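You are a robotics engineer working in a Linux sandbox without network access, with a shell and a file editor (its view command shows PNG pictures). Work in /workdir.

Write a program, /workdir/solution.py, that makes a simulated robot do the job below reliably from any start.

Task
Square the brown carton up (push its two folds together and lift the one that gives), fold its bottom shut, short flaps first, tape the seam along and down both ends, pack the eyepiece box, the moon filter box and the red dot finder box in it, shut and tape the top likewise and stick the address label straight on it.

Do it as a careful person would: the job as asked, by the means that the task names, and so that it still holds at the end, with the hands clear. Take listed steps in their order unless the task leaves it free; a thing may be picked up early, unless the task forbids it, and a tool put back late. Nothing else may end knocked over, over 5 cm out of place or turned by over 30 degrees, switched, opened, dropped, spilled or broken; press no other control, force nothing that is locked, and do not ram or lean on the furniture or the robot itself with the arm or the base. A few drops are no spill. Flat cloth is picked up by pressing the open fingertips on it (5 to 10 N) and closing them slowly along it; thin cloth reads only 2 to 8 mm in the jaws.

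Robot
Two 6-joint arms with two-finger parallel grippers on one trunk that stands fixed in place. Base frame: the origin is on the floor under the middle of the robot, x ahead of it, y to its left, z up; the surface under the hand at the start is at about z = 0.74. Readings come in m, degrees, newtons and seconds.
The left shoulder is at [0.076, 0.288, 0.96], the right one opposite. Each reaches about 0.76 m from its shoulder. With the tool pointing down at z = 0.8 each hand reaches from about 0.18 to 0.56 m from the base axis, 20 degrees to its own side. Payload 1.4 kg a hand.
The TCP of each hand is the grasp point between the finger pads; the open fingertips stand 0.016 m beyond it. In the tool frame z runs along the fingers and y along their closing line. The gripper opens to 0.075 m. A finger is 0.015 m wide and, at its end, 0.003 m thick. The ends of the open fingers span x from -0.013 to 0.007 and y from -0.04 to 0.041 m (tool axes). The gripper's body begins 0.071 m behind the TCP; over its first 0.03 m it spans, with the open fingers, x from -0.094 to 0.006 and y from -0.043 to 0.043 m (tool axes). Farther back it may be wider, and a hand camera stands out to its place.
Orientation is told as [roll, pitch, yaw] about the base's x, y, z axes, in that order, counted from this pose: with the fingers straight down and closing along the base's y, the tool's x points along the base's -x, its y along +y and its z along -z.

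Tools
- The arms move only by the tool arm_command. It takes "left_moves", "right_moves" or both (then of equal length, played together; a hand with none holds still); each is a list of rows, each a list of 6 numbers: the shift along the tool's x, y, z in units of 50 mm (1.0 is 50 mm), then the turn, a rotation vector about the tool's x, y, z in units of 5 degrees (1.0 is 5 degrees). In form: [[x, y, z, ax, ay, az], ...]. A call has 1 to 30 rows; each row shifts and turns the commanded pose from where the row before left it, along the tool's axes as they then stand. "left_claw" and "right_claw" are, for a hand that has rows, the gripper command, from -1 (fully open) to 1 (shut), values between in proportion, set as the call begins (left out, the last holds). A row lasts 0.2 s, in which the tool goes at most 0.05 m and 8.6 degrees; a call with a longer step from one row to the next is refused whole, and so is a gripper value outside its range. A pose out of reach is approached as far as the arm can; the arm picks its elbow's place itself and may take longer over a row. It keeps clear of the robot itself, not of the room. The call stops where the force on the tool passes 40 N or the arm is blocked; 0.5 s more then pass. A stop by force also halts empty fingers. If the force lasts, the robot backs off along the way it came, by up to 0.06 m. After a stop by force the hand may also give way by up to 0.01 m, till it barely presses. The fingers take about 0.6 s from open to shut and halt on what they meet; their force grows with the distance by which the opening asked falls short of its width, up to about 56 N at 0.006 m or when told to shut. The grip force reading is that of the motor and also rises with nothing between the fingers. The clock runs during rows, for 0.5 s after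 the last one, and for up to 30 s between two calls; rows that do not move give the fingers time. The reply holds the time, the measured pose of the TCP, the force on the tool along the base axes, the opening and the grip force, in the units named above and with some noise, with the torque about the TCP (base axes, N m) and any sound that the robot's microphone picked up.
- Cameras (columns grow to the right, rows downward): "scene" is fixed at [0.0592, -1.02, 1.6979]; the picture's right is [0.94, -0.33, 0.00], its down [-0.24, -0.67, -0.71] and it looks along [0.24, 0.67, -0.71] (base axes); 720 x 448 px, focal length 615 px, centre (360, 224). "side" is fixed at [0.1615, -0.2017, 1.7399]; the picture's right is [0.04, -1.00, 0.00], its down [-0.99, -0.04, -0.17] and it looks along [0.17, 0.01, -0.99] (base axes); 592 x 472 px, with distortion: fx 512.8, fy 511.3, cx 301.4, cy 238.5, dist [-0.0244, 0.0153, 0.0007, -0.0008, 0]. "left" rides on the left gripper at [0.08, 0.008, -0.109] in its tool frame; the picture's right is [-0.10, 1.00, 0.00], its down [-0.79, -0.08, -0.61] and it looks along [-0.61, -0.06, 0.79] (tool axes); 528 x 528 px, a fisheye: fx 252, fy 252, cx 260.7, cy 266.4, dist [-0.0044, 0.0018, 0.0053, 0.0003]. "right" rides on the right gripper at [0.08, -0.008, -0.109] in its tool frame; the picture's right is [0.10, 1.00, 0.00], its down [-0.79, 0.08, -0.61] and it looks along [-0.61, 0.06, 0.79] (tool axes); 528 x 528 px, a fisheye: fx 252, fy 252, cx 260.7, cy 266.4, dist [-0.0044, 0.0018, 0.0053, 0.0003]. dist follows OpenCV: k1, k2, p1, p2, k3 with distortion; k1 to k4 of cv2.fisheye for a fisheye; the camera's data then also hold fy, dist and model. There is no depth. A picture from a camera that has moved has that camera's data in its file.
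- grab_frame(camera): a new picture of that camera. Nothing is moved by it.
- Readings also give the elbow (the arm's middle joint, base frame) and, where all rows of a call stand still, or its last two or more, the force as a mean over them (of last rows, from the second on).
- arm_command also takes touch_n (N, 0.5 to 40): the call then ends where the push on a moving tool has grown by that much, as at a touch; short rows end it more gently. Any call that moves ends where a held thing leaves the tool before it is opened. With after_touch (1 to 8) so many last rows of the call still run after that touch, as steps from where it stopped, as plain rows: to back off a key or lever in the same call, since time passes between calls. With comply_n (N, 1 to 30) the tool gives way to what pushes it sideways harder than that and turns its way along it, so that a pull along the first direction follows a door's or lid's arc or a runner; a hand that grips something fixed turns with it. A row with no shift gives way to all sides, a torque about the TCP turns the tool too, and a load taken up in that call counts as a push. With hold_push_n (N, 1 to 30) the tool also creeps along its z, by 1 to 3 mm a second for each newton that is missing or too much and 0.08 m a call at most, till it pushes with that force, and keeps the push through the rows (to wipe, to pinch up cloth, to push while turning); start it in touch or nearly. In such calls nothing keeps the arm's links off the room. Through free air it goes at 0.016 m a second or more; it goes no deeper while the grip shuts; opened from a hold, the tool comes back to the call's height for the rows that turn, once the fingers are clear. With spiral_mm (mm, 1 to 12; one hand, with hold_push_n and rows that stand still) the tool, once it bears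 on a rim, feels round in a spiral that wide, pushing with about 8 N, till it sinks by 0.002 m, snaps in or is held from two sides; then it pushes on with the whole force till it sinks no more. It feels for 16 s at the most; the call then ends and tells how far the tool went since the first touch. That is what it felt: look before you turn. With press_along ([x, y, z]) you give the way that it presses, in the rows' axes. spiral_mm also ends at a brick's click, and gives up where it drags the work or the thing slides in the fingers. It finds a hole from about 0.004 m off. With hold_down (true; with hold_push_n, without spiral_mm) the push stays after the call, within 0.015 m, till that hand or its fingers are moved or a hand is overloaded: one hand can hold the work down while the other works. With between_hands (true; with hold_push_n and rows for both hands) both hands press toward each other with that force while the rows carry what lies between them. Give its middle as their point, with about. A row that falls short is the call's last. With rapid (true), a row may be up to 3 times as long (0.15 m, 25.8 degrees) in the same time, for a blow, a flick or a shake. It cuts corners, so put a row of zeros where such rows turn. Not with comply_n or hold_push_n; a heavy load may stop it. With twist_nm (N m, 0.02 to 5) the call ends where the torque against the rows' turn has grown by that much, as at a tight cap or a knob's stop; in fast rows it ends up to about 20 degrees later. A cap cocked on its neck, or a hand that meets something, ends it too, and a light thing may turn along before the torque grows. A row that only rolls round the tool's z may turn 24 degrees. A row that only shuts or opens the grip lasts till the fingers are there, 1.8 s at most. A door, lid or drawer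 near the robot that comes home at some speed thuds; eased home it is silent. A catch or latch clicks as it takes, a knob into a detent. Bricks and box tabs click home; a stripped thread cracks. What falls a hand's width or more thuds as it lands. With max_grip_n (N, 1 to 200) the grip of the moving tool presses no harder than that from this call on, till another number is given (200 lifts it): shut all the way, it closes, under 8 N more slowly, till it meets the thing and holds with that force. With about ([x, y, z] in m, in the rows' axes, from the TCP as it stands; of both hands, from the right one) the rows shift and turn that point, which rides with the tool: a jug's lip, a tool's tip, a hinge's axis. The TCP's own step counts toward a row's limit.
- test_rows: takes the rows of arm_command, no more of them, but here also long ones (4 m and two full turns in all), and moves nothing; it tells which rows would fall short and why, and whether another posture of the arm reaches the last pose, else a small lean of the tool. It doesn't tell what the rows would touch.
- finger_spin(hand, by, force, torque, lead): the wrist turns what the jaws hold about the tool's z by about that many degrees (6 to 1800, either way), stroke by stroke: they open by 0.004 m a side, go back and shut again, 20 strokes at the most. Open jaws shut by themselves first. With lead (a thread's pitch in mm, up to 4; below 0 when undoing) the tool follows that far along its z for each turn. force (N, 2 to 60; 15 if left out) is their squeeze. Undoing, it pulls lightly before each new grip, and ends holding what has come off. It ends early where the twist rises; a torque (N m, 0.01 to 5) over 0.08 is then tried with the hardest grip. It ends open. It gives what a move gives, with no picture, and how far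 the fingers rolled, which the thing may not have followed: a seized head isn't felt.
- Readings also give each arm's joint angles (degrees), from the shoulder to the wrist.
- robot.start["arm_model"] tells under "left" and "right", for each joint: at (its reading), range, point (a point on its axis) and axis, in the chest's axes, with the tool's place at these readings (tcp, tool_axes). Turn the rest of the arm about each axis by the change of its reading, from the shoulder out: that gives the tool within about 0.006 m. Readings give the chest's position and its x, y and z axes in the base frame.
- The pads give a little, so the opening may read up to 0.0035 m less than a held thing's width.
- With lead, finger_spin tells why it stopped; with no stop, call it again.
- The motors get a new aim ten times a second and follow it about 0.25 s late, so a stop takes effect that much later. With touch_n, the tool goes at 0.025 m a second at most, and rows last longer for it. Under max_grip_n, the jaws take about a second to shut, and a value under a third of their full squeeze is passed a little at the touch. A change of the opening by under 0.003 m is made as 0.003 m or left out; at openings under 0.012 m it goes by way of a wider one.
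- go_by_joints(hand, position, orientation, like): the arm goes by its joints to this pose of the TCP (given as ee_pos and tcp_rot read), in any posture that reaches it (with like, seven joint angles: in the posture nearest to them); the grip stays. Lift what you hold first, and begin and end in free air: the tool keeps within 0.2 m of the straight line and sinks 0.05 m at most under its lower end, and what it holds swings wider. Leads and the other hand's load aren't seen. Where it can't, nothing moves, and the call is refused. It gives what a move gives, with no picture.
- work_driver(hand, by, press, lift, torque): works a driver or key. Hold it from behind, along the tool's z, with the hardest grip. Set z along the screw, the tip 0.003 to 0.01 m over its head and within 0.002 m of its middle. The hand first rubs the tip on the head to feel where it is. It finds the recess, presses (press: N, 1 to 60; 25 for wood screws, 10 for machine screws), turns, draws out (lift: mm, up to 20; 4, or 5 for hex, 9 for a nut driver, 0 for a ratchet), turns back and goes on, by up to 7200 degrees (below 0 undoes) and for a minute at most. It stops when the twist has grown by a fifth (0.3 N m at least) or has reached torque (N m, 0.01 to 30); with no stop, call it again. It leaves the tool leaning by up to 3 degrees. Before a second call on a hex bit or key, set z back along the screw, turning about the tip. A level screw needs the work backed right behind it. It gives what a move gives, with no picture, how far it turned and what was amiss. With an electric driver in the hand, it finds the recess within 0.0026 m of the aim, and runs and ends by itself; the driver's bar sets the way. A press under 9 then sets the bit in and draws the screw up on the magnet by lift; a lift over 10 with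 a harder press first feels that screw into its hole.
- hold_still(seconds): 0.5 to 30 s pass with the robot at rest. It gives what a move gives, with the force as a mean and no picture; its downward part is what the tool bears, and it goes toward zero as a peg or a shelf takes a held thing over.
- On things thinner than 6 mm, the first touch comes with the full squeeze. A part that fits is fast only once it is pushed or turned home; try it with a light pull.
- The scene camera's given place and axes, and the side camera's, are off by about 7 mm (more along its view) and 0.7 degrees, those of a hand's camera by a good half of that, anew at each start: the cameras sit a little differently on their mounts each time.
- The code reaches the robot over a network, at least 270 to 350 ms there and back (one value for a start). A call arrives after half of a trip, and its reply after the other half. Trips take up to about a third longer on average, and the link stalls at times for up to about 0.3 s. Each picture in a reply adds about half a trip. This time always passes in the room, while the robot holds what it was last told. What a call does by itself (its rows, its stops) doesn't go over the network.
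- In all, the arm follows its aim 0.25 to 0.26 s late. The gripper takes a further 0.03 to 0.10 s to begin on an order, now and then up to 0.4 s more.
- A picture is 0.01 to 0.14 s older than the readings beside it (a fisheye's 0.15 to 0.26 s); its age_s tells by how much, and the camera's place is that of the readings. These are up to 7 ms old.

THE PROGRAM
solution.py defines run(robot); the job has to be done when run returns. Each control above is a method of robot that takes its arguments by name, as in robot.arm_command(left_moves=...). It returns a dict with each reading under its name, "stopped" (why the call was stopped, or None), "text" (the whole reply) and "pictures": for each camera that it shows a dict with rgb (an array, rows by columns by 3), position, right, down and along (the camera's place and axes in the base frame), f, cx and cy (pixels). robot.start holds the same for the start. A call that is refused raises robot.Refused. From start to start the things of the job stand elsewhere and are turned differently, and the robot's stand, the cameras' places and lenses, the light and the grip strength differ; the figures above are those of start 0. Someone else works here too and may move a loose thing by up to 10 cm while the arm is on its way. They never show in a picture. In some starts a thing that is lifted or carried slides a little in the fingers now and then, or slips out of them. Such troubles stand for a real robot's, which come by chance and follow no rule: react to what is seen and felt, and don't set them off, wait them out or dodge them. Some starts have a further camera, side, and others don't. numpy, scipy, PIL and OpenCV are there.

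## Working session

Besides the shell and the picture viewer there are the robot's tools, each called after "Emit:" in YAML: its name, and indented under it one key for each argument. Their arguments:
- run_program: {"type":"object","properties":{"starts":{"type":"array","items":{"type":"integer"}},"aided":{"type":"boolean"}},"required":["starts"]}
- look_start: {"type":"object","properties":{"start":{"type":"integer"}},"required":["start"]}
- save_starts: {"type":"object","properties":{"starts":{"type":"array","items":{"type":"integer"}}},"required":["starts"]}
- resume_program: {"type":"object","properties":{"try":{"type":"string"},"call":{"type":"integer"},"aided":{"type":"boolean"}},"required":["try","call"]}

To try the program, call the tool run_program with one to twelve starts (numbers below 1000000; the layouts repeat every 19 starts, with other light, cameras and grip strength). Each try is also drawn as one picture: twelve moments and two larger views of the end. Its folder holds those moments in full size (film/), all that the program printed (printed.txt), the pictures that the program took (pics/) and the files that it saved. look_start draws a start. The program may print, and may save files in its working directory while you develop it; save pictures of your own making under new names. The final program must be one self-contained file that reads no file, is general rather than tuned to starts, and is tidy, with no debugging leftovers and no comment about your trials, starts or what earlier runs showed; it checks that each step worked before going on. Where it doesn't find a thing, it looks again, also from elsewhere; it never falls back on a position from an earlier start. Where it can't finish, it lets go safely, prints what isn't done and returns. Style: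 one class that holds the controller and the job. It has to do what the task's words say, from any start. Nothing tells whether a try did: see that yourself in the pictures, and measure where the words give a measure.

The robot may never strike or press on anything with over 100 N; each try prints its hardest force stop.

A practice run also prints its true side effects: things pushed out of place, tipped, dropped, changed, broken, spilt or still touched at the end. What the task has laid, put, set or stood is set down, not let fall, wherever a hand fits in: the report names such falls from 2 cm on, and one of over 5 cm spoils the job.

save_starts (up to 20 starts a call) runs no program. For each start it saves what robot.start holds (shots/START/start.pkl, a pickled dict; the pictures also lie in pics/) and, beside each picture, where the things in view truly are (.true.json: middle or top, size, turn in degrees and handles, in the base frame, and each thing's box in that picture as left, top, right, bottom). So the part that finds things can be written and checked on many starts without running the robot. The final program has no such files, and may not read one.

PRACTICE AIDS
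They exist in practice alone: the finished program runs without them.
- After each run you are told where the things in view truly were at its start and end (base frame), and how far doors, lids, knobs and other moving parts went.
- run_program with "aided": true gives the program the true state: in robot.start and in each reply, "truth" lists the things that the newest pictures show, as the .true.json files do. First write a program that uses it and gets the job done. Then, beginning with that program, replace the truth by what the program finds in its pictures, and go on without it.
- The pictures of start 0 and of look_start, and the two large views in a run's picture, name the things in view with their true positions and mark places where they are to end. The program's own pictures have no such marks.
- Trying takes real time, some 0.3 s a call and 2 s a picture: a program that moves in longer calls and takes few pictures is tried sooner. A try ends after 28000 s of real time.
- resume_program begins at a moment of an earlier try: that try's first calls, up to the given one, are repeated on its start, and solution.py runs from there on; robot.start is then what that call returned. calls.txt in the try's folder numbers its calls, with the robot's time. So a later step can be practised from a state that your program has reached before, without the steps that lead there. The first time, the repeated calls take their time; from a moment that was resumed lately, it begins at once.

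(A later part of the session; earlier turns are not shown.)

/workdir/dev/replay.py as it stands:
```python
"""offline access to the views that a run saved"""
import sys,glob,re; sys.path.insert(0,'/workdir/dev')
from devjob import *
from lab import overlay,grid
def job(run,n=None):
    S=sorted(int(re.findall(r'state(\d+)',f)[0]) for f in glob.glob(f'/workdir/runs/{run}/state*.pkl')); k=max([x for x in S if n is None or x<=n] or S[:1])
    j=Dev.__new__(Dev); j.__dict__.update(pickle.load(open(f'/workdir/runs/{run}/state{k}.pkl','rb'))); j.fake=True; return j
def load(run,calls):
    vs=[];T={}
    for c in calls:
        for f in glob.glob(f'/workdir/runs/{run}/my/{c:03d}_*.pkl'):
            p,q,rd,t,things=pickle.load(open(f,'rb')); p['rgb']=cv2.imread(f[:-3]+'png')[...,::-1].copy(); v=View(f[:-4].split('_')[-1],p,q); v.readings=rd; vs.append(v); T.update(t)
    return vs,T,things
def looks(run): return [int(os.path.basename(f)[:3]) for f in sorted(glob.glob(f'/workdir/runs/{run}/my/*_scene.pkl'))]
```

```bash
cd /workdir; sed -n 264,312p src/e_strokes.py; sed -n 1,34p src/f_control.py; cat solution.py; cat dev/devjob.py; cat tools/t.sh tools/ed.py
```

```text
                   at=vec(-0.003, 0, TIP + 0.003))],
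            [rolling((-0.05, 0, -4, 1, 7), (0, 0, 15, 1, 7), (0.04, 0, 30, 1, 7), (0.075, 0, 42, 1, 7), (END - 0.015, 0, 42, 0, 4.5),
                     (END + 0.004, -0.012, 42), (END, -0.02, 42, -5), (END, -0.075, 42, -5, 2), (END, -0.07, 32, -4),
                     (END, -0.065, 22, -4), (END + 0.025, -0.06, 30), (END + 0.025, 0.04, 20)),
             Reach(hands[LEFT].set(0), [ready] * 3 + holding(0.065, -0.05, 13), ANY)])


def box_grip(box, lean, inset):
    """A grip on the upper sides of a box, this far from the end that is on the side of the hand's camera."""
    size = box.state[6:]
    return vec(0, size[1] / 2 - inset, size[2] / 2 + 0.004 + 0.0002 * max(lean, 0)), turn(X, lean) @ np.column_stack([Y, X, -Z])


def stowing(hand, carton, side, along, across, floor):
    """Ways to lower the held box across the carton, with the camera outside on that side, each after what it costs."""
    size, yaw = hand.held.state[6:], carton.yaw + 90 - 90 * side * np.sign(hand.held.axes[0, 1])
    for tilt in range(-21, 22, 6):
        z = floor + size[2] / 2 * cos(tilt) + size[0] / 2 * abs(sin(tilt))
        poses = [hand.held.changed(slice(6), (*(carton.centre + carton.axes @ vec(along, side * across * share, 0))[:2], height,
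                                              yaw, tilt + more * np.sign(tilt), 0))
                 for share, height, more in ((0.3, 0.975, 15), (1, 0.87, 6), (1, z + HOVER + 0.007 * (floor == FLOOR), 0))]
        yield (tilt / 12) ** 2, placing(hand, poses)


def far_side(carton):
    """The long side of the carton that faces away from the left arm."""
    return np.sign(carton.axes[:, 1] @ (carton.centre - vec(0.06, 0.3, 0)))


def labelling(hand, feeder, carton, aside):
    """Fingers that take the label by its free end, peel it off, lay it along the carton's seam and draw back from it."""
    level, top = turn(Z, carton.yaw + 90), carton.centre + (HINGE[0] + PLY) * Z
    steps = [Step(feeder.centre + feeder.axes @ vec(0, PINCH - back, up), twist=feeder.axes, work=work)
             for back, up, work in ((0.045, 0.015, ()), (0, 0, ()), (0.005, 0.02, ()), (0.03, 0.08, carton.boxes))]
    steps += [Step(top + level @ vec(aside, PINCH - back, up), twist=level, work=carton.boxes)
              for back, up in ((-0.01, 0.1), (-0.01, 0.05), (-0.002, 0.028), (0, 0.016), (0.04, 0.02), (0.06, 0.07))]
    pitches = np.arange(15, 46, 5)
    offered = leaning(X, -pitches, leaning(Y, (0, 180), np.column_stack([-X, Z, Y])))
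    return Reach(hand.set(0.024), steps, offered, np.repeat((pitches - 20) / 10, 2) ** 2, TIP * Z, 0.008)


def smoothing(hand, carton, strokes, force):
    """A fingertip that presses on the shut carton and wipes from each first to each second place (along, across)."""
    steps, level, top = [], turn(Z, carton.yaw), carton.centre + (HINGE[0] + PLY) * Z
    for start, end in strokes:
        start, end = top + level @ vec(*start, 0), top + level @ vec(*end, 0)
        steps += [Step(start + 0.025 * Z, -Z), Step(start, -Z, -force * Z), Step(end, -Z, force * (0.3 * unit(end - start) - Z)),
                  Step(end + 0.025 * Z, -Z)]
    return Reach(hand.set(0), steps, ANY, ((1 + ANY[:, 2, 2]) / 0.25) ** 2)


# ---------------------------------------------------------------- the controller and the job

FAST, STEADY, GENTLE = 0.24, 0.09, 0.045
JOINT_FRICTION = np.radians([0.22, 0.55, 0.55, 0.45, 0.4, 0.4])
SURVEY = (((0.33, 0.2, 1.02), (0, -10, 0)), ((0.42, 0.25, 0.96), (0, 0, 0)), ((0.4, 0.15, 1.0), (-40, -20, 0)),
          ((0.38, 0.1, 1.0), (-30, -15, 20)), ((0.4, 0.1, 1.0), (-85, -45, 0)))
SIDES = {LEFT: vec(-0.3, 1, 1.1), RIGHT: vec(0.1, -1, 1.1)}
OTHER_SIDES = {LEFT: vec(-0.6, 0.5, 1.3), RIGHT: vec(-0.7, -0.6, 1.2)}


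class Unfinished(Exception):
    """A step that could not be done."""


class Job:
    def __init__(self, robot):
        self.robot, self.reading = robot, robot.start
        self.calibration = Calibration()
        self.hands = {name: Hand(name, self.calibration, OPEN) for name in HANDS}
        self.aim = {name: self.read_joints(name) for name in HANDS}
        self.play = {name: np.zeros(6) for name in HANDS}
        self.things = {"table": Thing(table_parts, (0.15, 0, TABLE))}
        self.sounds, self.astray = "", set()
        self.scene_eye = vec(*robot.start["pictures"]["scene"]["position"])

    # ------------------------------------------------------------ moving

    def call(self, control, **arguments):
        try:
            reply = getattr(self.robot, control)(**arguments)
        except self.robot.Refused as refusal:
            raise Unfinished(f"the robot refused {control}: {refusal}") from refusal
import sys; sys.path.insert(0,'/workdir/dev')
from devjob import *
def run(robot):
    j=Dev(robot); j.steps(['survey','square','stand_up','fold_short_flaps','fold_long_flaps','tape','turn_over','pack','short2','long2','tape2','label'])
"""Development wrapper: logging, saved views, checkpoints."""
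import sys, os, pickle, time, json
sys.path.insert(0,'/workdir/dev')
from job import *
np.set_printoptions(precision=3,suppress=True,linewidth=200)
def mm(v,k=1000): return ','.join(f'{x*k:.0f}' for x in np.ravel(v))
class Dev(Job):
    def __init__(s,robot):
        s.fake=type(robot).__name__=='Fake'; s.n=0; s.T={}; s.last={}; s.t0=time.process_time(); s.w0=time.time(); s.stage=None; s.scores={}
        s.resumed=robot.start.get('time',1)>0.01 and os.path.exists('/workdir/dev/resume.txt')
        if s.resumed:
            tr,n=open('/workdir/dev/resume.txt').read().split(); s.__dict__.update(pickle.load(open(f'/workdir/runs/{tr}/state{n}.pkl','rb'))); s.robot=robot; s.last={}
            s.fake=type(robot).__name__=='Fake'; s.t0=time.process_time(); s.w0=time.time()
            if 'left_ee_pos' in robot.start: s.reading=robot.start
            s.__dict__.setdefault('sounds',''); s.__dict__.setdefault('astray',set())
        else: super().__init__(robot)
        s.absorb(s.reading); s.changes()
    def absorb(s,r):
        s.seen=[]
        for t in r.get('truth') or []: k=t['name'].replace('brown carton ',''); s.T[k]=t; s.seen.append(k)
    def call(s,control,**k):
        r=super().call(control,**k); s.n+=1; s.absorb(r)
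        if not s.fake:
            with open('log.pkl','ab') as f: pickle.dump((s.n,control,dict(s.aim),{k:v for k,v in r.items() if k!='pictures'}),f)
            if control=='arm_command':
                s.note(s.state(),False)
                for l in r['text'].split('\n'):
                    if not l.startswith(('time','left_','right_','chest','left joints allow','right joints allow','stops so far')): s.note('     > '+l[:200],'rip' not in l)
        return r
    def note(s,txt,show=True):
        if show and not getattr(s,'quiet',0): print(txt)
        if not s.fake:
            with open('trace.txt','a') as f: f.write(txt+'\n')
    def caller(s):
        f=sys._getframe(1); o=[]
        while f: o.append(f.f_code.co_name); f=f.f_back
        return [n for n in o if n not in('caller','state','call','move','follow','carry_on','<genexpr>','withdraw','begin','<dictcomp>')][0][:6]
    def state(s):
        o=f'[{s.n}] {s.reading["time"]:.0f} {s.caller()}'
        for h in HANDS:
            a=s.arm(h); e=forward(h,s.read_joints(h)).tcp-forward(h,s.aim[h]).tcp
            o+=f' |{h[0]} {mm(a.tcp)} e{mm(e)} F{mm(s.reading[h+"_force"],1)} w{s.reading[h+"_grip_width"]*1000:.0f}'
        for h in HANDS:
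            H=s.hands[h].held; nm=H and (H.parts is gun_parts and 'red tape gun' or H.colour is None and 'address label' or [k for k,v in GOODS.items() if v[1]==H.colour][:1] and [k for k,v in GOODS.items() if v[1]==H.colour][0])
            if nm and nm in s.seen:
                a=s.arm(h); t=s.T[nm]; o+=' held '+mm((vec(*t['centre'])-a.tcp)@a.axes-H.centre)
                if 'handles' in t: o+=' hd '+mm((vec(*t['handles'][0])-a.tcp)@a.axes-H.centre-H.axes@vec(-.093,-.018,0))
        return o+' '+s.changes()
    def changes(s):
        o=[]
        for k in s.seen:
            t=s.T[k]
            if k in('inside','back wall') or 'centre' not in t: continue
            v=(round(t['now']),) if 'now' in t else (*[round(x*1000) for x in t['centre']],round(t.get('yaw',0)),t.get('tilt',0))
            n='W' if k.endswith('wall') else (k[0]+k.split()[1][0].upper() if 'now' in t else {'brown carton':'C','red tape gun':'G'}.get(k,k[:5]))
            key=n if n=='W' else k
            if key not in s.last: s.last[key]=v
            if max(abs(a-b) for a,b in zip(v,s.last[key]))>1: o.append(n+'='+','.join(map(str,v))); s.last[key]=v
        return ' '.join(o)
    def view(s,camera):
        v=super().view(camera)
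        if not s.fake:
            os.makedirs('my',exist_ok=True); p=dict(s.reading['pictures'][camera]); cv2.imwrite(f'my/{s.n:03d}_{camera}.png',p.pop('rgb')[...,::-1])
            pickle.dump((p,v.joints,v.readings,{k:s.T[k] for k in s.seen},s.things),open(f'my/{s.n:03d}_{camera}.pkl','wb'))
        return v
    def mark(s,stage):
        s.stage=stage; s.note(f'== {s.n} {stage} t={s.reading["time"]:.0f} cpu={time.process_time()-s.t0:.0f} wall={time.time()-s.w0:.0f}')
        s.save()
    def save(s):
        if not s.fake: pickle.dump({k:({a:b for a,b in v.items() if a!='pictures'} if k=='reading' else v) for k,v in s.__dict__.items() if k!='robot'},open(f'state{s.n}.pkl','wb'))
    def truth_carton(s):
        """centre, yaw and angles from the aided truth"""
        T=s.T; g=lambda k:vec(*T[k]['centre']); c=(g('brown carton')+g('back wall'))/2
        return c,T['brown carton']['yaw'],T['left wall']['now']
    def track(s,*g,**k):
        if s.fake:
            if not k.get('sight'): s.look(g[0].centre+.03*Z)
            s.carton=g[0]; return
        try: super().track(*g,**k)
        finally:
            try:
                c,yaw,W=s.truth_carton(); t=s.carton; fl={k[0]+k.split()[1][0].upper():round(v['now']) for k,v in s.T.items() if 'flap' in k and abs(v['now'])>4}
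                s.note(f'  track {s.n} sc{mm(s.scores,100)} at {mm(t.centre)} y{t.yaw:.0f} err {mm(t.centre-c)} y{wrapped(t.yaw-yaw,180):.1f} W{t.state[6]:.0f}/{W:.0f} fl {mm(t.state[7:11],1)} {fl} guess {mm(t.centre-g[0].centre)} y{t.yaw-g[0].yaw:.0f}')
            except Exception as e: s.note(f'  track ? {e!r}')
            s.save()
    def find(s,name,hand):
        if s.fake: s.look(s.things[name].centre,{hand:SIDES[hand]},.17); return
        try: super().find(name,hand)
        finally: s.cmp('find',name); s.save()
    def stayed(s,name,hand):
        if s.fake: return True
        r=super().stayed(name,hand); s.cmp(f'stayed {r}',name); return r
    def cmp(s,what,name):
        t=s.things[name]; T=s.T.get({'gun':'red tape gun','feeder':'address label'}.get(name,name))
        s.note(f'  {what} {s.n} {name[:4]} sc{mm(s.scores,100)} at {mm(t.centre)} y{t.yaw:.0f}'+(f' err {mm(t.centre-T["centre"])} y{wrapped(t.yaw-T["yaw"],180):.1f}' if T else ''))
    def grip(s,hand,*a):
        r=super().grip(hand,*a)
        if s.fake and hand.held: s.reading[hand.name+'_grip_width']=r=hand.width
        return r
    def holds(s,hand): return s.fake or super().holds(hand)
    def survey(s):
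        if s.fake: s.things.update(pickle.load(open('/workdir/dev/layouts.pkl','rb'))[s.robot.n%19]); s.gun_home=s.things['gun']; return
        try: super().survey()
        finally:
            o=f'  survey sc{mm(list(s.scores.values()),100)}'
            for k,n in(('eyepiece box',)*2,('gun','red tape gun'),('feeder','address label')):
                if n in s.T and k in s.things: o+=f' {k[:3]} {mm(s.things[k].centre[:2]-s.T[n]["centre"][:2])} y{wrapped(s.things[k].yaw-s.T[n]["yaw"],180):.0f}'
            if 'carton' in s.things: o+=f' car {mm((s.carton.centre-s.truth_carton()[0])[:2])} sign {mm(s.things["sign"].centre[:2])}'
            s.note(o)
    def begin(s,*reaches,rest=0):
        if not rest:
            d=lambda r:'-' if r.axes is None else f'{r.hand.name[0]}{r.cost:.1f}/t{np.degrees(np.arccos(-r.axes[2,2])):.0f}a{np.degrees(np.arctan2(-r.axes[1,2],-r.axes[0,2])):.0f}c{np.degrees(np.arctan2(r.axes[1,0],r.axes[0,0])):.0f}'
            s.note(f'  {s.n} {s.caller()} '+' '.join(map(d,reaches)),s.fake or max(r.cost for r in reaches)>5)
        super().begin(*reaches,rest=rest)
    def follow(s,steps,*a,**k):
        if s.fake: steps={r:[x._replace(force=ZERO) for x in (p[:1] if s.caller()=='push_f' and len(p)==2 else p)] for r,p in steps.items()}
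        return super().follow(steps,*a,**k)
    def steps(s,names):
        for n in names[names.index(s.stage)+1 if s.stage in names else 0:]:
            try: getattr(s,n)()
            except Unfinished as e: s.note(f'UNFINISHED {n}: {e}'); return False
            except Exception as e:
                import traceback; s.note(traceback.format_exc(),False); s.note(f'CRASH {n}: {e!r} at '+' < '.join(f'{f.name}:{f.lineno}' for f in traceback.extract_tb(e.__traceback__)[::-1][:4])); return False
            s.mark(n)
        return True
    def staged(s): s.things['gun']=s.gun_rest(); s.carton=s.station(STANDING)
    def placed(s): s.things['gun']=s.gun_rest(); s.carton=s.packing_place(); s.note(f'  place {mm(s.carton.centre)} {s.carton.yaw}')
    def swing(s,cartons,pivot):
        s.note(f'  swing to {mm(cartons[-1].centre)} y{cartons[-1].yaw:.0f}'); super().swing(cartons,pivot)
    def gone(s):
        for k in GOODS: del s.things[k]
    def taped(s): s.things['gun']=s.gun_rest(); s.carton=flaps_at(s.station(RESTING),range(8),90); s.gone()
    def short2(s): s.fold_short_flaps()
    def long2(s): s.fold_long_flaps()
    def tape2(s): s.tape()
    def shut(s): s.carton=flaps_at(flaps_at(s.carton,ENDS,86),(FAR,NEAR),45)
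    def fix(s,i,v): s.carton=s.carton.changed(i,v)
#!/bin/sh
# t.sh RUN_start FROM TO : trace lines between two call numbers
awk -v a=$2 -v b=$3 '{ if (match($0,/^\[[0-9]+\]/)) n=substr($0,2,RLENGTH-2)+0; if (n>=a && n<=b) print }' /workdir/runs/$1/trace.txt | sed 's/ w0//g; s/-0\b/0/g' | cut -c1-${4:-190}
"""helpers for editing src: swap(file, 'def name', new_text) replaces one def/class block"""
import re
def swap(f,head,new):
    p=path(f); L=open(p).read().split('\n')
    idx=[i for i,l in enumerate(L) if l.strip().startswith(head+'(') or l.strip().startswith(head+':')]; assert len(idx)==1,(head,idx)
    i=idx[0]; ind=len(L[i])-len(L[i].lstrip()); j=i+1
    while j<len(L) and (not L[j].strip() or len(L[j])-len(L[j].lstrip())>ind): j+=1
    while not L[j-1].strip(): j-=1
    while L[i-1].strip().startswith('@'): i-=1
    if not new.strip():
        while j<len(L) and not L[j].strip(): j+=1
    L[i:j]=new.strip('\n').split('\n') if new.strip() else []
    open(p,'w').write('\n'.join(L))
def sub(f,a,b,n=1):
    p=path(f); s=open(p).read(); assert s.count(a)>=1 and (n!=1 or s.count(a)==1),(a,s.count(a)); open(p,'w').write(s.replace(a,b))
def add(f,new): open(path(f),'a').write(new)
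def path(f):
    import glob
    return '/workdir/'+f if '/' in f else glob.glob('/workdir/src/'+f+'*')[0]
```

```bash
cd /workdir; ls runs | tail -8; cat dev/resume.txt
```

```text
058_start4
059_start4
060_start4
061_start4
062_start4
063_start4
064_start4
065_start4
064_start4 446
```

```bash
cd /workdir; ls runs/065_start4/my | tail -20; cat start0/pics/000_scene.true.json 2>/dev/null | head -c 3000; ls start0/pics shots | head -40; cat tools/mm.py
```

```text
529_scene.pkl
529_scene.png
531_left.pkl
531_left.png
532_right.pkl
532_right.png
533_scene.pkl
533_scene.png
540_left.pkl
540_left.png
541_right.pkl
541_right.png
542_scene.pkl
542_scene.png
544_left.pkl
544_left.png
545_right.pkl
545_right.png
546_scene.pkl
546_scene.png
shots:
0
1
10
11
12
13
14
15
16
17
18
2
3
4
5
6
7
8
9

start0/pics:
000_left.json
000_left.png
000_right.json
000_right.png
000_scene.json
000_scene.png
000_side.json
000_side.png
import sys, cv2, glob, numpy as np, os
# mm.py cols height file...   -> v/m.png   (file = RUN/pattern or a path)
cols=int(sys.argv[1]); H=int(sys.argv[2]); fs=[]
for p in sys.argv[3:]:
    if os.path.exists(p): fs.append(p); continue
    r,pat=p.split('/',1); fs+=sorted(glob.glob(f'/workdir/runs/{int(r):03d}_*/my/{pat}.png'))
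ims=[]
for f in fs:
    im=cv2.imread(f); im=cv2.resize(im,(int(im.shape[1]*H/im.shape[0]),H),interpolation=cv2.INTER_AREA if H<im.shape[0] else cv2.INTER_CUBIC)
    t=f.split('/'); cv2.putText(im,(t[-3]+' ' if len(t)>2 else '')+t[-1][:-4],(5,16),0,0.5,(0,255,255),1); ims.append(im)
rows=[np.hstack(ims[i:i+cols]) for i in range(0,len(ims),cols)]; W=max(r.shape[1] for r in rows)
cv2.imwrite('/workdir/v/m.png',np.vstack([np.pad(r,((0,0),(0,W-r.shape[1]),(0,0))) for r in rows])); print(len(fs))
```

View /workdir/start0/pics/000_side.png

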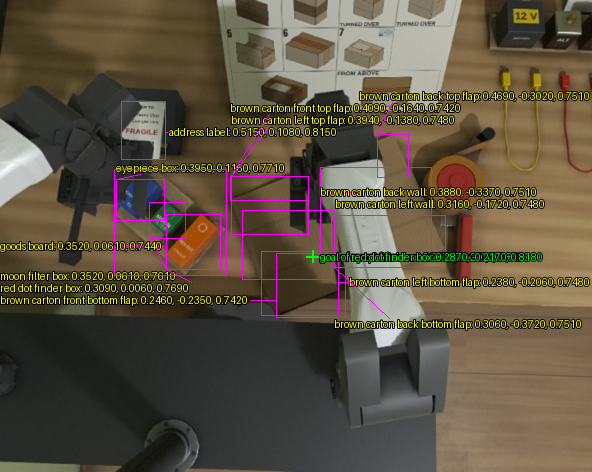

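```bash
cd /workdir; ls runs/065_start4/my | grep png | tr '\n' ' '; tools/t.sh 065_start4 491 530 200; python - <<'E'
import json,glob
f=sorted(glob.glob('/workdir/shots/4/**/*.true.json',recursive=True))+sorted(glob.glob('/workdir/shots/4/*.true.json'))
print(f[:1])
for t in json.load(open(f[0])) if isinstance(json.load(open(f[0])),list) else json.load(open(f[0])).get('things',[]):
    if 'label' in t['name'] or 'tape' in t['name']: print(t)
E
```

```text
448_right.png 449_scene.png 454_right.png 455_scene.png 489_left.png 490_right.png 491_scene.png 493_left.png 494_scene.png 502_left.png 503_scene.png 505_left.png 506_scene.png 508_left.png 509_scene.png 514_left.png 515_right.png 516_scene.png 518_left.png 519_right.png 520_scene.png 523_left.png 524_right.png 525_scene.png 527_left.png 528_right.png 529_scene.png 531_left.png 532_right.png 533_scene.png 540_left.png 541_right.png 542_scene.png 544_left.png 545_right.png 546_scene.png [492] 885 travel |l 528,223,986 e2,2,11 F-3,0,-1 |r 358,-247,917 e-3,-4,0 F0,-2,-1 w56 
  find 494 feed sc84 at 559,161,815 y-90 err -5,1,0 y0.2
  494 label l8.6/t45a-90c180 r0.4/t27a-150c63
[495] 889 travel |l 467,161,852 e8,0,16 F1,0,1 w24 |r 329,-398,1029 e0,4,-5 F1,-1,0 w56 
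[496] 890 settle |l 467,161,852 e8,0,15 F0,1,0 w24 |r 329,-398,1029 e0,4,-5 F0,1,-1 w56 
[497] 891 settle |l 463,159,844 e8,-1,17 F0,-1,2 w24 |r 329,-398,1030 e0,4,-5 F1,0,-1 w56 
[498] 892 settle |l 462,161,841 e8,-1,16 F-1,0,0 w24 |r 329,-398,1030 e0,3,-5 F0,0,0 w56 
[499] 894 settle |l 505,156,834 e-1,-3,20 F-7,1,5 w24 |r 329,-398,1030 e0,3,-4 F0,0,0 w56 C=490,-23,792,-67,90 eyepi=450,-32,765,114,0 moon =456,-49,800,115,0 red d=453,-84,767,112,0
[500] 896 settle |l 505,156,833 e3,-9,29 F-10,1,10 w24 |r 329,-398,1030 e0,3,-4 F1,0,-1 w56 
[501] 896 settle |l 505,156,833 e4,-13,36 F-15,-1,17 w24 |r 329,-398,1030 e0,3,-4 F0,-2,-1 w56 
[504] 899 grip |l 498,157,824 e-4,-13,27 F-16,-3,14 |r 329,-398,1030 e0,3,-4 F0,1,-1 w56 held 4,41,-18 
[507] 903 label |l 478,171,886 e7,-1,9 F1,-1,0 |r 329,-398,1031 e0,3,-4 F0,1,0 w56 held -11,8,41 
[510] 908 travel |l 365,-18,938 e7,-1,13 F-1,0,0 |r 329,-399,1031 e0,3,-3 F0,0,-1 w56 held 261,-126,-16 
[511] 908 settle |l 365,-19,938 e7,-1,13 F0,1,1 |r 329,-398,1031 e0,3,-3 F0,0,-1 w56 held 261,-126,-17 
[512] 910 settle |l 361,-24,955 e2,0,0 F2,-1,-1 |r 329,-398,1031 e0,3,-3 F0,0,0 w56 held 266,-141,-6 
[513] 911 settle |l 362,-26,958 e1,1,1 F0,1,-2 |r 329,-398,1031 e0,3,-3 F0,-1,-1 w56 held 266,-144,-5 
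[517] 916 label |l 360,-19,878 e5,-4,13 F0,0,0 |r 329,-399,1031 e0,3,-3 F0,0,0 w56 held 267,-80,-54 
  520 label r1.0/t18a-90c121
[521] 920 travel |l 360,-18,878 e5,-4,13 F1,-1,1 |r 438,-74,894 e-2,-2,3 F-3,-1,0 held 266,-79,-54 
[522] 923 label |l 360,-18,877 e5,-4,13 F-1,0,1 |r 413,-42,861 e15,-3,11 F3,-2,4 held 266,-79,-54 C=475,12,792,-68,90 eyepi=435,4,765,113,0 moon =439,-13,800,114,0 red d=436,-48,767,111,0
[526] 926 grip |l 360,-18,877 e5,-4,13 F1,0,0 w24 |r 413,-42,861 e15,-3,11 F4,-1,5 
[530] 929 label |l 338,15,882 e4,-3,6 F0,-2,0 w24 |r 413,-42,861 e15,-3,11 F3,-2,4 
['/workdir/shots/4/pics/000_left.true.json']
{'name': 'address label', 'centre': [0.564, 0.16, 0.815], 'size': [0.076, 0.114, 0.0], 'yaw': -90.0, 'tilt': 0, 'foot_top_z': [0.814, 0.816], 'box': [204, 299, 262, 348]}
```

```bash
cd /workdir; python tools/mm.py 3 440 65/493_left 65/502_left 65/505_left 65/508_left 65/503_scene 65/509_scene; python - <<'E'
import cv2,numpy as np
a=cv2.imread('/workdir/v/m.png'); print(a.shape)
E
```

```text
6
(880, 1854, 3)
```

View /workdir/v/m.png

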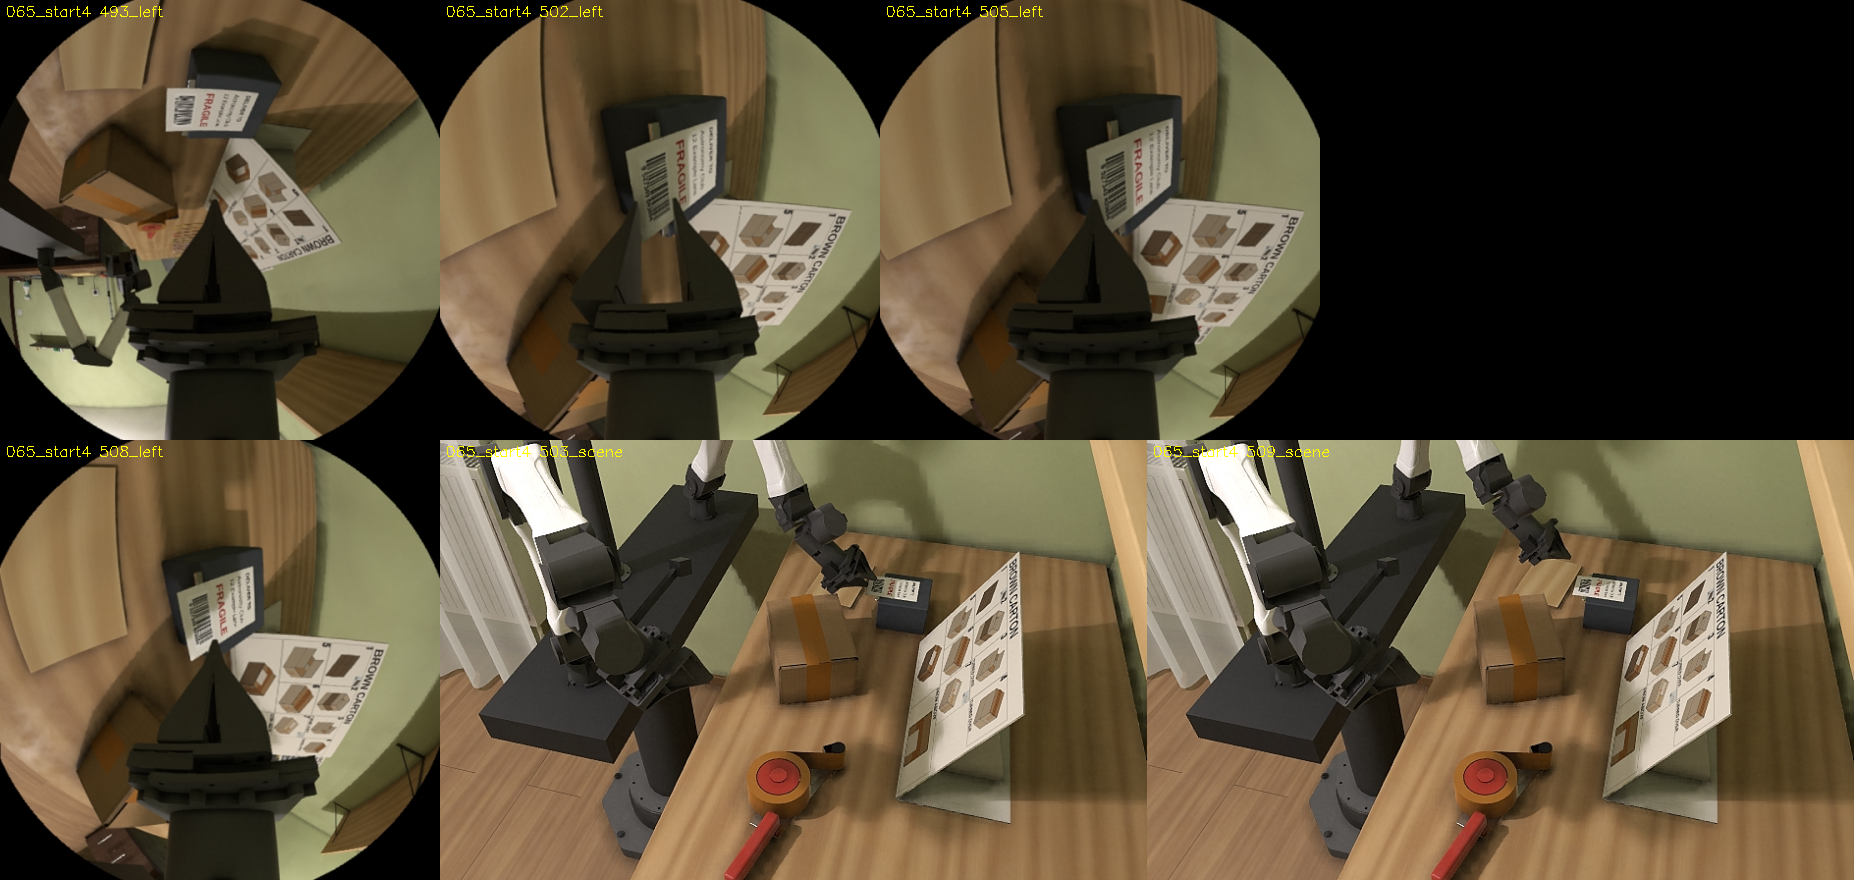

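```bash
cd /workdir; cat dev/roller.py; python dev/roller.py 065_start4 458 486; echo; python dev/roller.py 060_start4 205 236
```

```text
import sys; sys.path.insert(0,'/workdir/dev')
from replay import *
run=sys.argv[1]; a,b=map(int,sys.argv[2:4])
j=job(run,a); L=[]
f=open(f'/workdir/runs/{run}/log.pkl','rb')
while 1:
    try: L.append(pickle.load(f))
    except EOFError: break
T=dict(j.T); held=in_tool(Thing(gun_parts, ZERO), *TAPING_GRIP)
for n,c,aim,r in L:
    for t in r.get('truth') or []: T[t['name'].replace('brown carton ','')]=t
    if not a<=n<=b or c!='arm_command': continue
    j.reading=r; g=lambda k:vec(*T[k]['centre'])
    c=(g('brown carton')+g('back wall'))/2; x=unit((g('left wall')-g('right wall'))*(X+Y)); x*=np.sign(x[1]); A=np.column_stack([x,np.cross(Z,x),Z]); c[2]+=HINGE[0]+PLY
    arm=j.arm(RIGHT); G=arm.axes@held.axes; gc=g('red tape gun') if any(t['name']=='red tape gun' for t in r['truth']) else arm.tcp+arm.axes@held.centre
    v=A.T@G[:,0]; P=lambda p:mm((gc+G@p-c)@A)
    print(n,'roller',P(ROLLER),'blade',P(vec(.13,-.026,0)),'reel',P(REEL),'butt',P(BUTT),f'tilt {np.degrees(np.arctan2(-v[0],-v[2])):.0f}','F',mm((vec(*r['right_force'])+4.5*Z)@A,1),r.get('heard',''))
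458 roller -280,26,-81 blade -270,51,-81 reel -309,144,-79 butt -450,253,-76 tilt -89 F -3,-1,4 
459 roller -280,26,-80 blade -270,51,-80 reel -309,144,-79 butt -450,253,-77 tilt -89 F 0,1,5 
460 roller -279,27,-80 blade -270,51,-80 reel -309,144,-79 butt -450,253,-77 tilt -89 F 1,1,4 
461 roller -282,25,-26 blade -272,50,-26 reel -311,143,-24 butt -451,252,-21 tilt -89 F 1,0,-0 
462 roller -150,4,-57 blade -176,4,-50 reel -227,4,37 butt -228,6,215 tilt -9 F -2,-1,1 
463 roller -151,4,-56 blade -176,4,-49 reel -227,4,38 butt -228,6,216 tilt -9 F -1,-2,-0 
464 roller -151,3,-57 blade -177,3,-50 reel -227,4,37 butt -228,5,215 tilt -9 F 0,-0,0 
465 roller -150,2,-57 blade -175,2,-50 reel -226,3,37 butt -227,4,215 tilt -9 F -1,0,-0 
466 roller -150,2,-56 blade -175,2,-49 reel -226,3,38 butt -227,4,216 tilt -9 F -0,-1,1 
467 roller -150,1,-56 blade -176,1,-49 reel -226,2,38 butt -227,3,216 tilt -9 F -1,0,0 
468 roller -118,8,-54 blade -144,7,-47 reel -198,5,38 butt -206,4,216 tilt -11 F -9,-0,1 rip, snap, rip, snap, rip
469 roller -48,8,10 blade -72,7,20 reel -116,5,110 butt -103,3,288 tilt -5 F -1,-1,8 snap, rip, rip, rip
470 roller -48,8,10 blade -73,8,19 reel -116,6,110 butt -103,3,288 tilt -5 F 1,-2,8 
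471 roller -47,9,10 blade -72,8,19 reel -115,6,110 butt -102,4,288 tilt -5 F -1,-1,7 
472 roller 75,-1,8 blade 65,-0,32 reel 100,1,127 butt 236,5,241 tilt 41 F -2,2,6 rip, rip, rip
473 roller 75,-1,8 blade 65,-0,32 reel 100,1,127 butt 236,5,241 tilt 41 F -2,1,6 
474 roller 75,-1,8 blade 65,-0,32 reel 100,1,127 butt 236,5,241 tilt 41 F -2,1,6 
475 roller 76,-1,8 blade 66,-1,32 reel 101,1,127 butt 237,5,241 tilt 41 F -1,1,5 
476 roller 119,-3,2 blade 109,-3,27 reel 146,-0,120 butt 285,4,232 tilt 42 F -2,1,-0 rip
477 roller 33,24,4 blade 31,24,31 reel 95,15,109 butt 260,-3,173 tilt 60 F 1,0,13 rip
478 roller 24,4,8 blade 12,7,31 reel 42,9,128 butt 170,2,251 tilt 38 F 0,0,13 snap, rip
479 roller 143,-3,9 blade 126,-2,29 reel 132,-0,130 butt 231,3,278 tilt 25 F -0,1,-1 rip
480 roller 142,-1,9 blade 125,-1,29 reel 131,0,130 butt 230,3,278 tilt 25 F -0,-1,-0 
481 roller -269,12,-19 blade -259,37,-20 reel -297,130,-26 butt -436,240,-36 tilt -95 F -0,-0,0 snap
483 roller -278,21,-23 blade -268,46,-23 reel -306,139,-22 butt -446,250,-21 tilt -89 F -0,-1,0 
484 roller -278,21,-68 blade -268,46,-68 reel -306,139,-67 butt -446,250,-65 tilt -89 F -1,0,2 
485 roller -279,23,-78 blade -269,48,-78 reel -307,141,-78 butt -447,251,-75 tilt -89 F -1,0,6 
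486 roller -278,24,-79 blade -269,49,-80 reel -307,142,-79 butt -447,252,-76 tilt -89 F 0,1,4 

205 roller -219,35,-151 blade -206,58,-151 reel -230,156,-151 butt -353,285,-152 tilt -90 F 1,1,6 
206 roller -220,35,-151 blade -206,58,-151 reel -230,156,-151 butt -353,285,-152 tilt -90 F 1,0,5 
207 roller -220,35,-151 blade -206,58,-151 reel -230,156,-151 butt -353,285,-152 tilt -90 F -0,0,5 
208 roller -218,36,-152 blade -205,59,-152 reel -228,157,-151 butt -350,286,-152 tilt -90 F 1,0,5 
209 roller -222,36,-99 blade -208,59,-99 reel -232,157,-98 butt -354,287,-99 tilt -90 F 0,-0,1 
210 roller -148,-0,-58 blade -174,-0,-51 reel -227,-0,34 butt -233,-0,212 tilt -11 F -2,-1,1 
211 roller -148,-0,-58 blade -174,-0,-51 reel -227,-0,34 butt -233,-1,212 tilt -11 F -1,-2,1 
212 roller -148,1,-58 blade -174,1,-51 reel -226,1,34 butt -233,1,212 tilt -11 F -2,-2,1 
213 roller -118,8,-55 blade -144,8,-49 reel -199,7,35 butt -212,6,213 tilt -13 F -8,1,2 
214 roller -44,5,13 blade -69,4,22 reel -115,3,112 butt -107,1,290 tilt -6 F -1,-0,8 rip, rip, rip
215 roller -44,5,12 blade -69,4,21 reel -115,3,111 butt -107,1,289 tilt -6 F -2,-1,8 
216 roller -44,5,12 blade -69,4,21 reel -115,3,111 butt -107,1,289 tilt -6 F -2,0,7 
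217 roller 74,1,10 blade 63,1,34 reel 97,1,129 butt 232,-1,245 tilt 41 F -1,2,7 rip, rip, rip
218 roller 74,1,10 blade 63,1,34 reel 97,1,129 butt 232,-1,245 tilt 41 F -0,1,7 
219 roller 74,1,10 blade 64,1,34 reel 97,1,129 butt 232,-1,245 tilt 41 F 0,2,6 
220 roller 108,3,10 blade 98,4,34 reel 134,4,128 butt 271,-2,242 tilt 42 F -3,3,-0 rip
221 roller 114,8,7 blade 104,10,32 reel 139,9,126 butt 275,-0,241 tilt 41 F -6,6,-2 rip
222 roller 125,10,-3 blade 115,11,22 reel 150,8,116 butt 286,-1,230 tilt 41 F -5,5,-4 
223 roller 123,9,-66 blade 114,9,-41 reel 152,5,52 butt 292,-3,162 tilt 43 F 5,0,2 rip
224 roller 131,-2,-48 blade 113,-1,-29 reel 116,-0,72 butt 207,-1,225 tilt 22 F 5,-0,1 snap
225 roller 164,-3,55 blade 145,-2,74 reel 142,-1,175 butt 224,-0,332 tilt 19 F 0,-0,-0 
226 roller 163,-2,55 blade 144,-2,74 reel 141,-0,175 butt 223,0,332 tilt 19 F -0,-1,-1 
227 roller -211,31,-95 blade -198,54,-95 reel -221,152,-95 butt -343,281,-96 tilt -90 F -2,-1,1 
228 roller -211,31,-95 blade -198,54,-95 reel -221,152,-95 butt -343,281,-97 tilt -91 F -0,-1,2 
229 roller -216,32,-93 blade -202,55,-93 reel -226,153,-93 butt -348,283,-94 tilt -90 F 3,1,0 
230 roller -217,32,-96 blade -203,55,-96 reel -227,153,-96 butt -348,283,-97 tilt -90 F -1,-0,0 
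231 roller -214,33,-143 blade -201,56,-143 reel -224,154,-143 butt -347,284,-144 tilt -90 F 0,-1,2 
232 roller -211,29,-145 blade -198,52,-146 reel -221,150,-149 butt -343,280,-155 tilt -94 F 1,0,6 
233 roller -211,29,-150 blade -198,52,-151 reel -221,150,-151 butt -343,280,-153 tilt -91 F -0,1,5 
234 roller -211,29,-150 blade -198,52,-150 reel -221,150,-151 butt -343,280,-154 tilt -91 F -1,-1,4 
235 roller -266,56,-60 blade -246,74,-65 reel -233,153,-126 butt -295,265,-250 tilt -163 F -2,-0,4 
```

```bash
cd /workdir; ls v | head -50; python tools/mm.py 3 440 65/489_left 65/490_right 65/544_left; python - <<'E'
import cv2
a=cv2.imread('/workdir/runs/065_start4/my/489_left.png'); b=cv2.imread('/workdir/runs/065_start4/my/490_right.png'); c=cv2.imread('/workdir/runs/065_start4/my/544_left.png'); d=cv2.imread('/workdir/runs/065_start4/my/545_right.png')
import numpy as np
cv2.imwrite('/workdir/v/m.png',np.hstack([cv2.resize(x[40:300,130:390],None,fx=1.7,fy=1.7,interpolation=cv2.INTER_CUBIC) for x in (a,b,c,d)]))
E
```

```text
a.png
m.png
m15.png
m18.png
m2.png
m4.png
m7.png
m9.png
sc0.png
sc1.png
sc2.png
3
```

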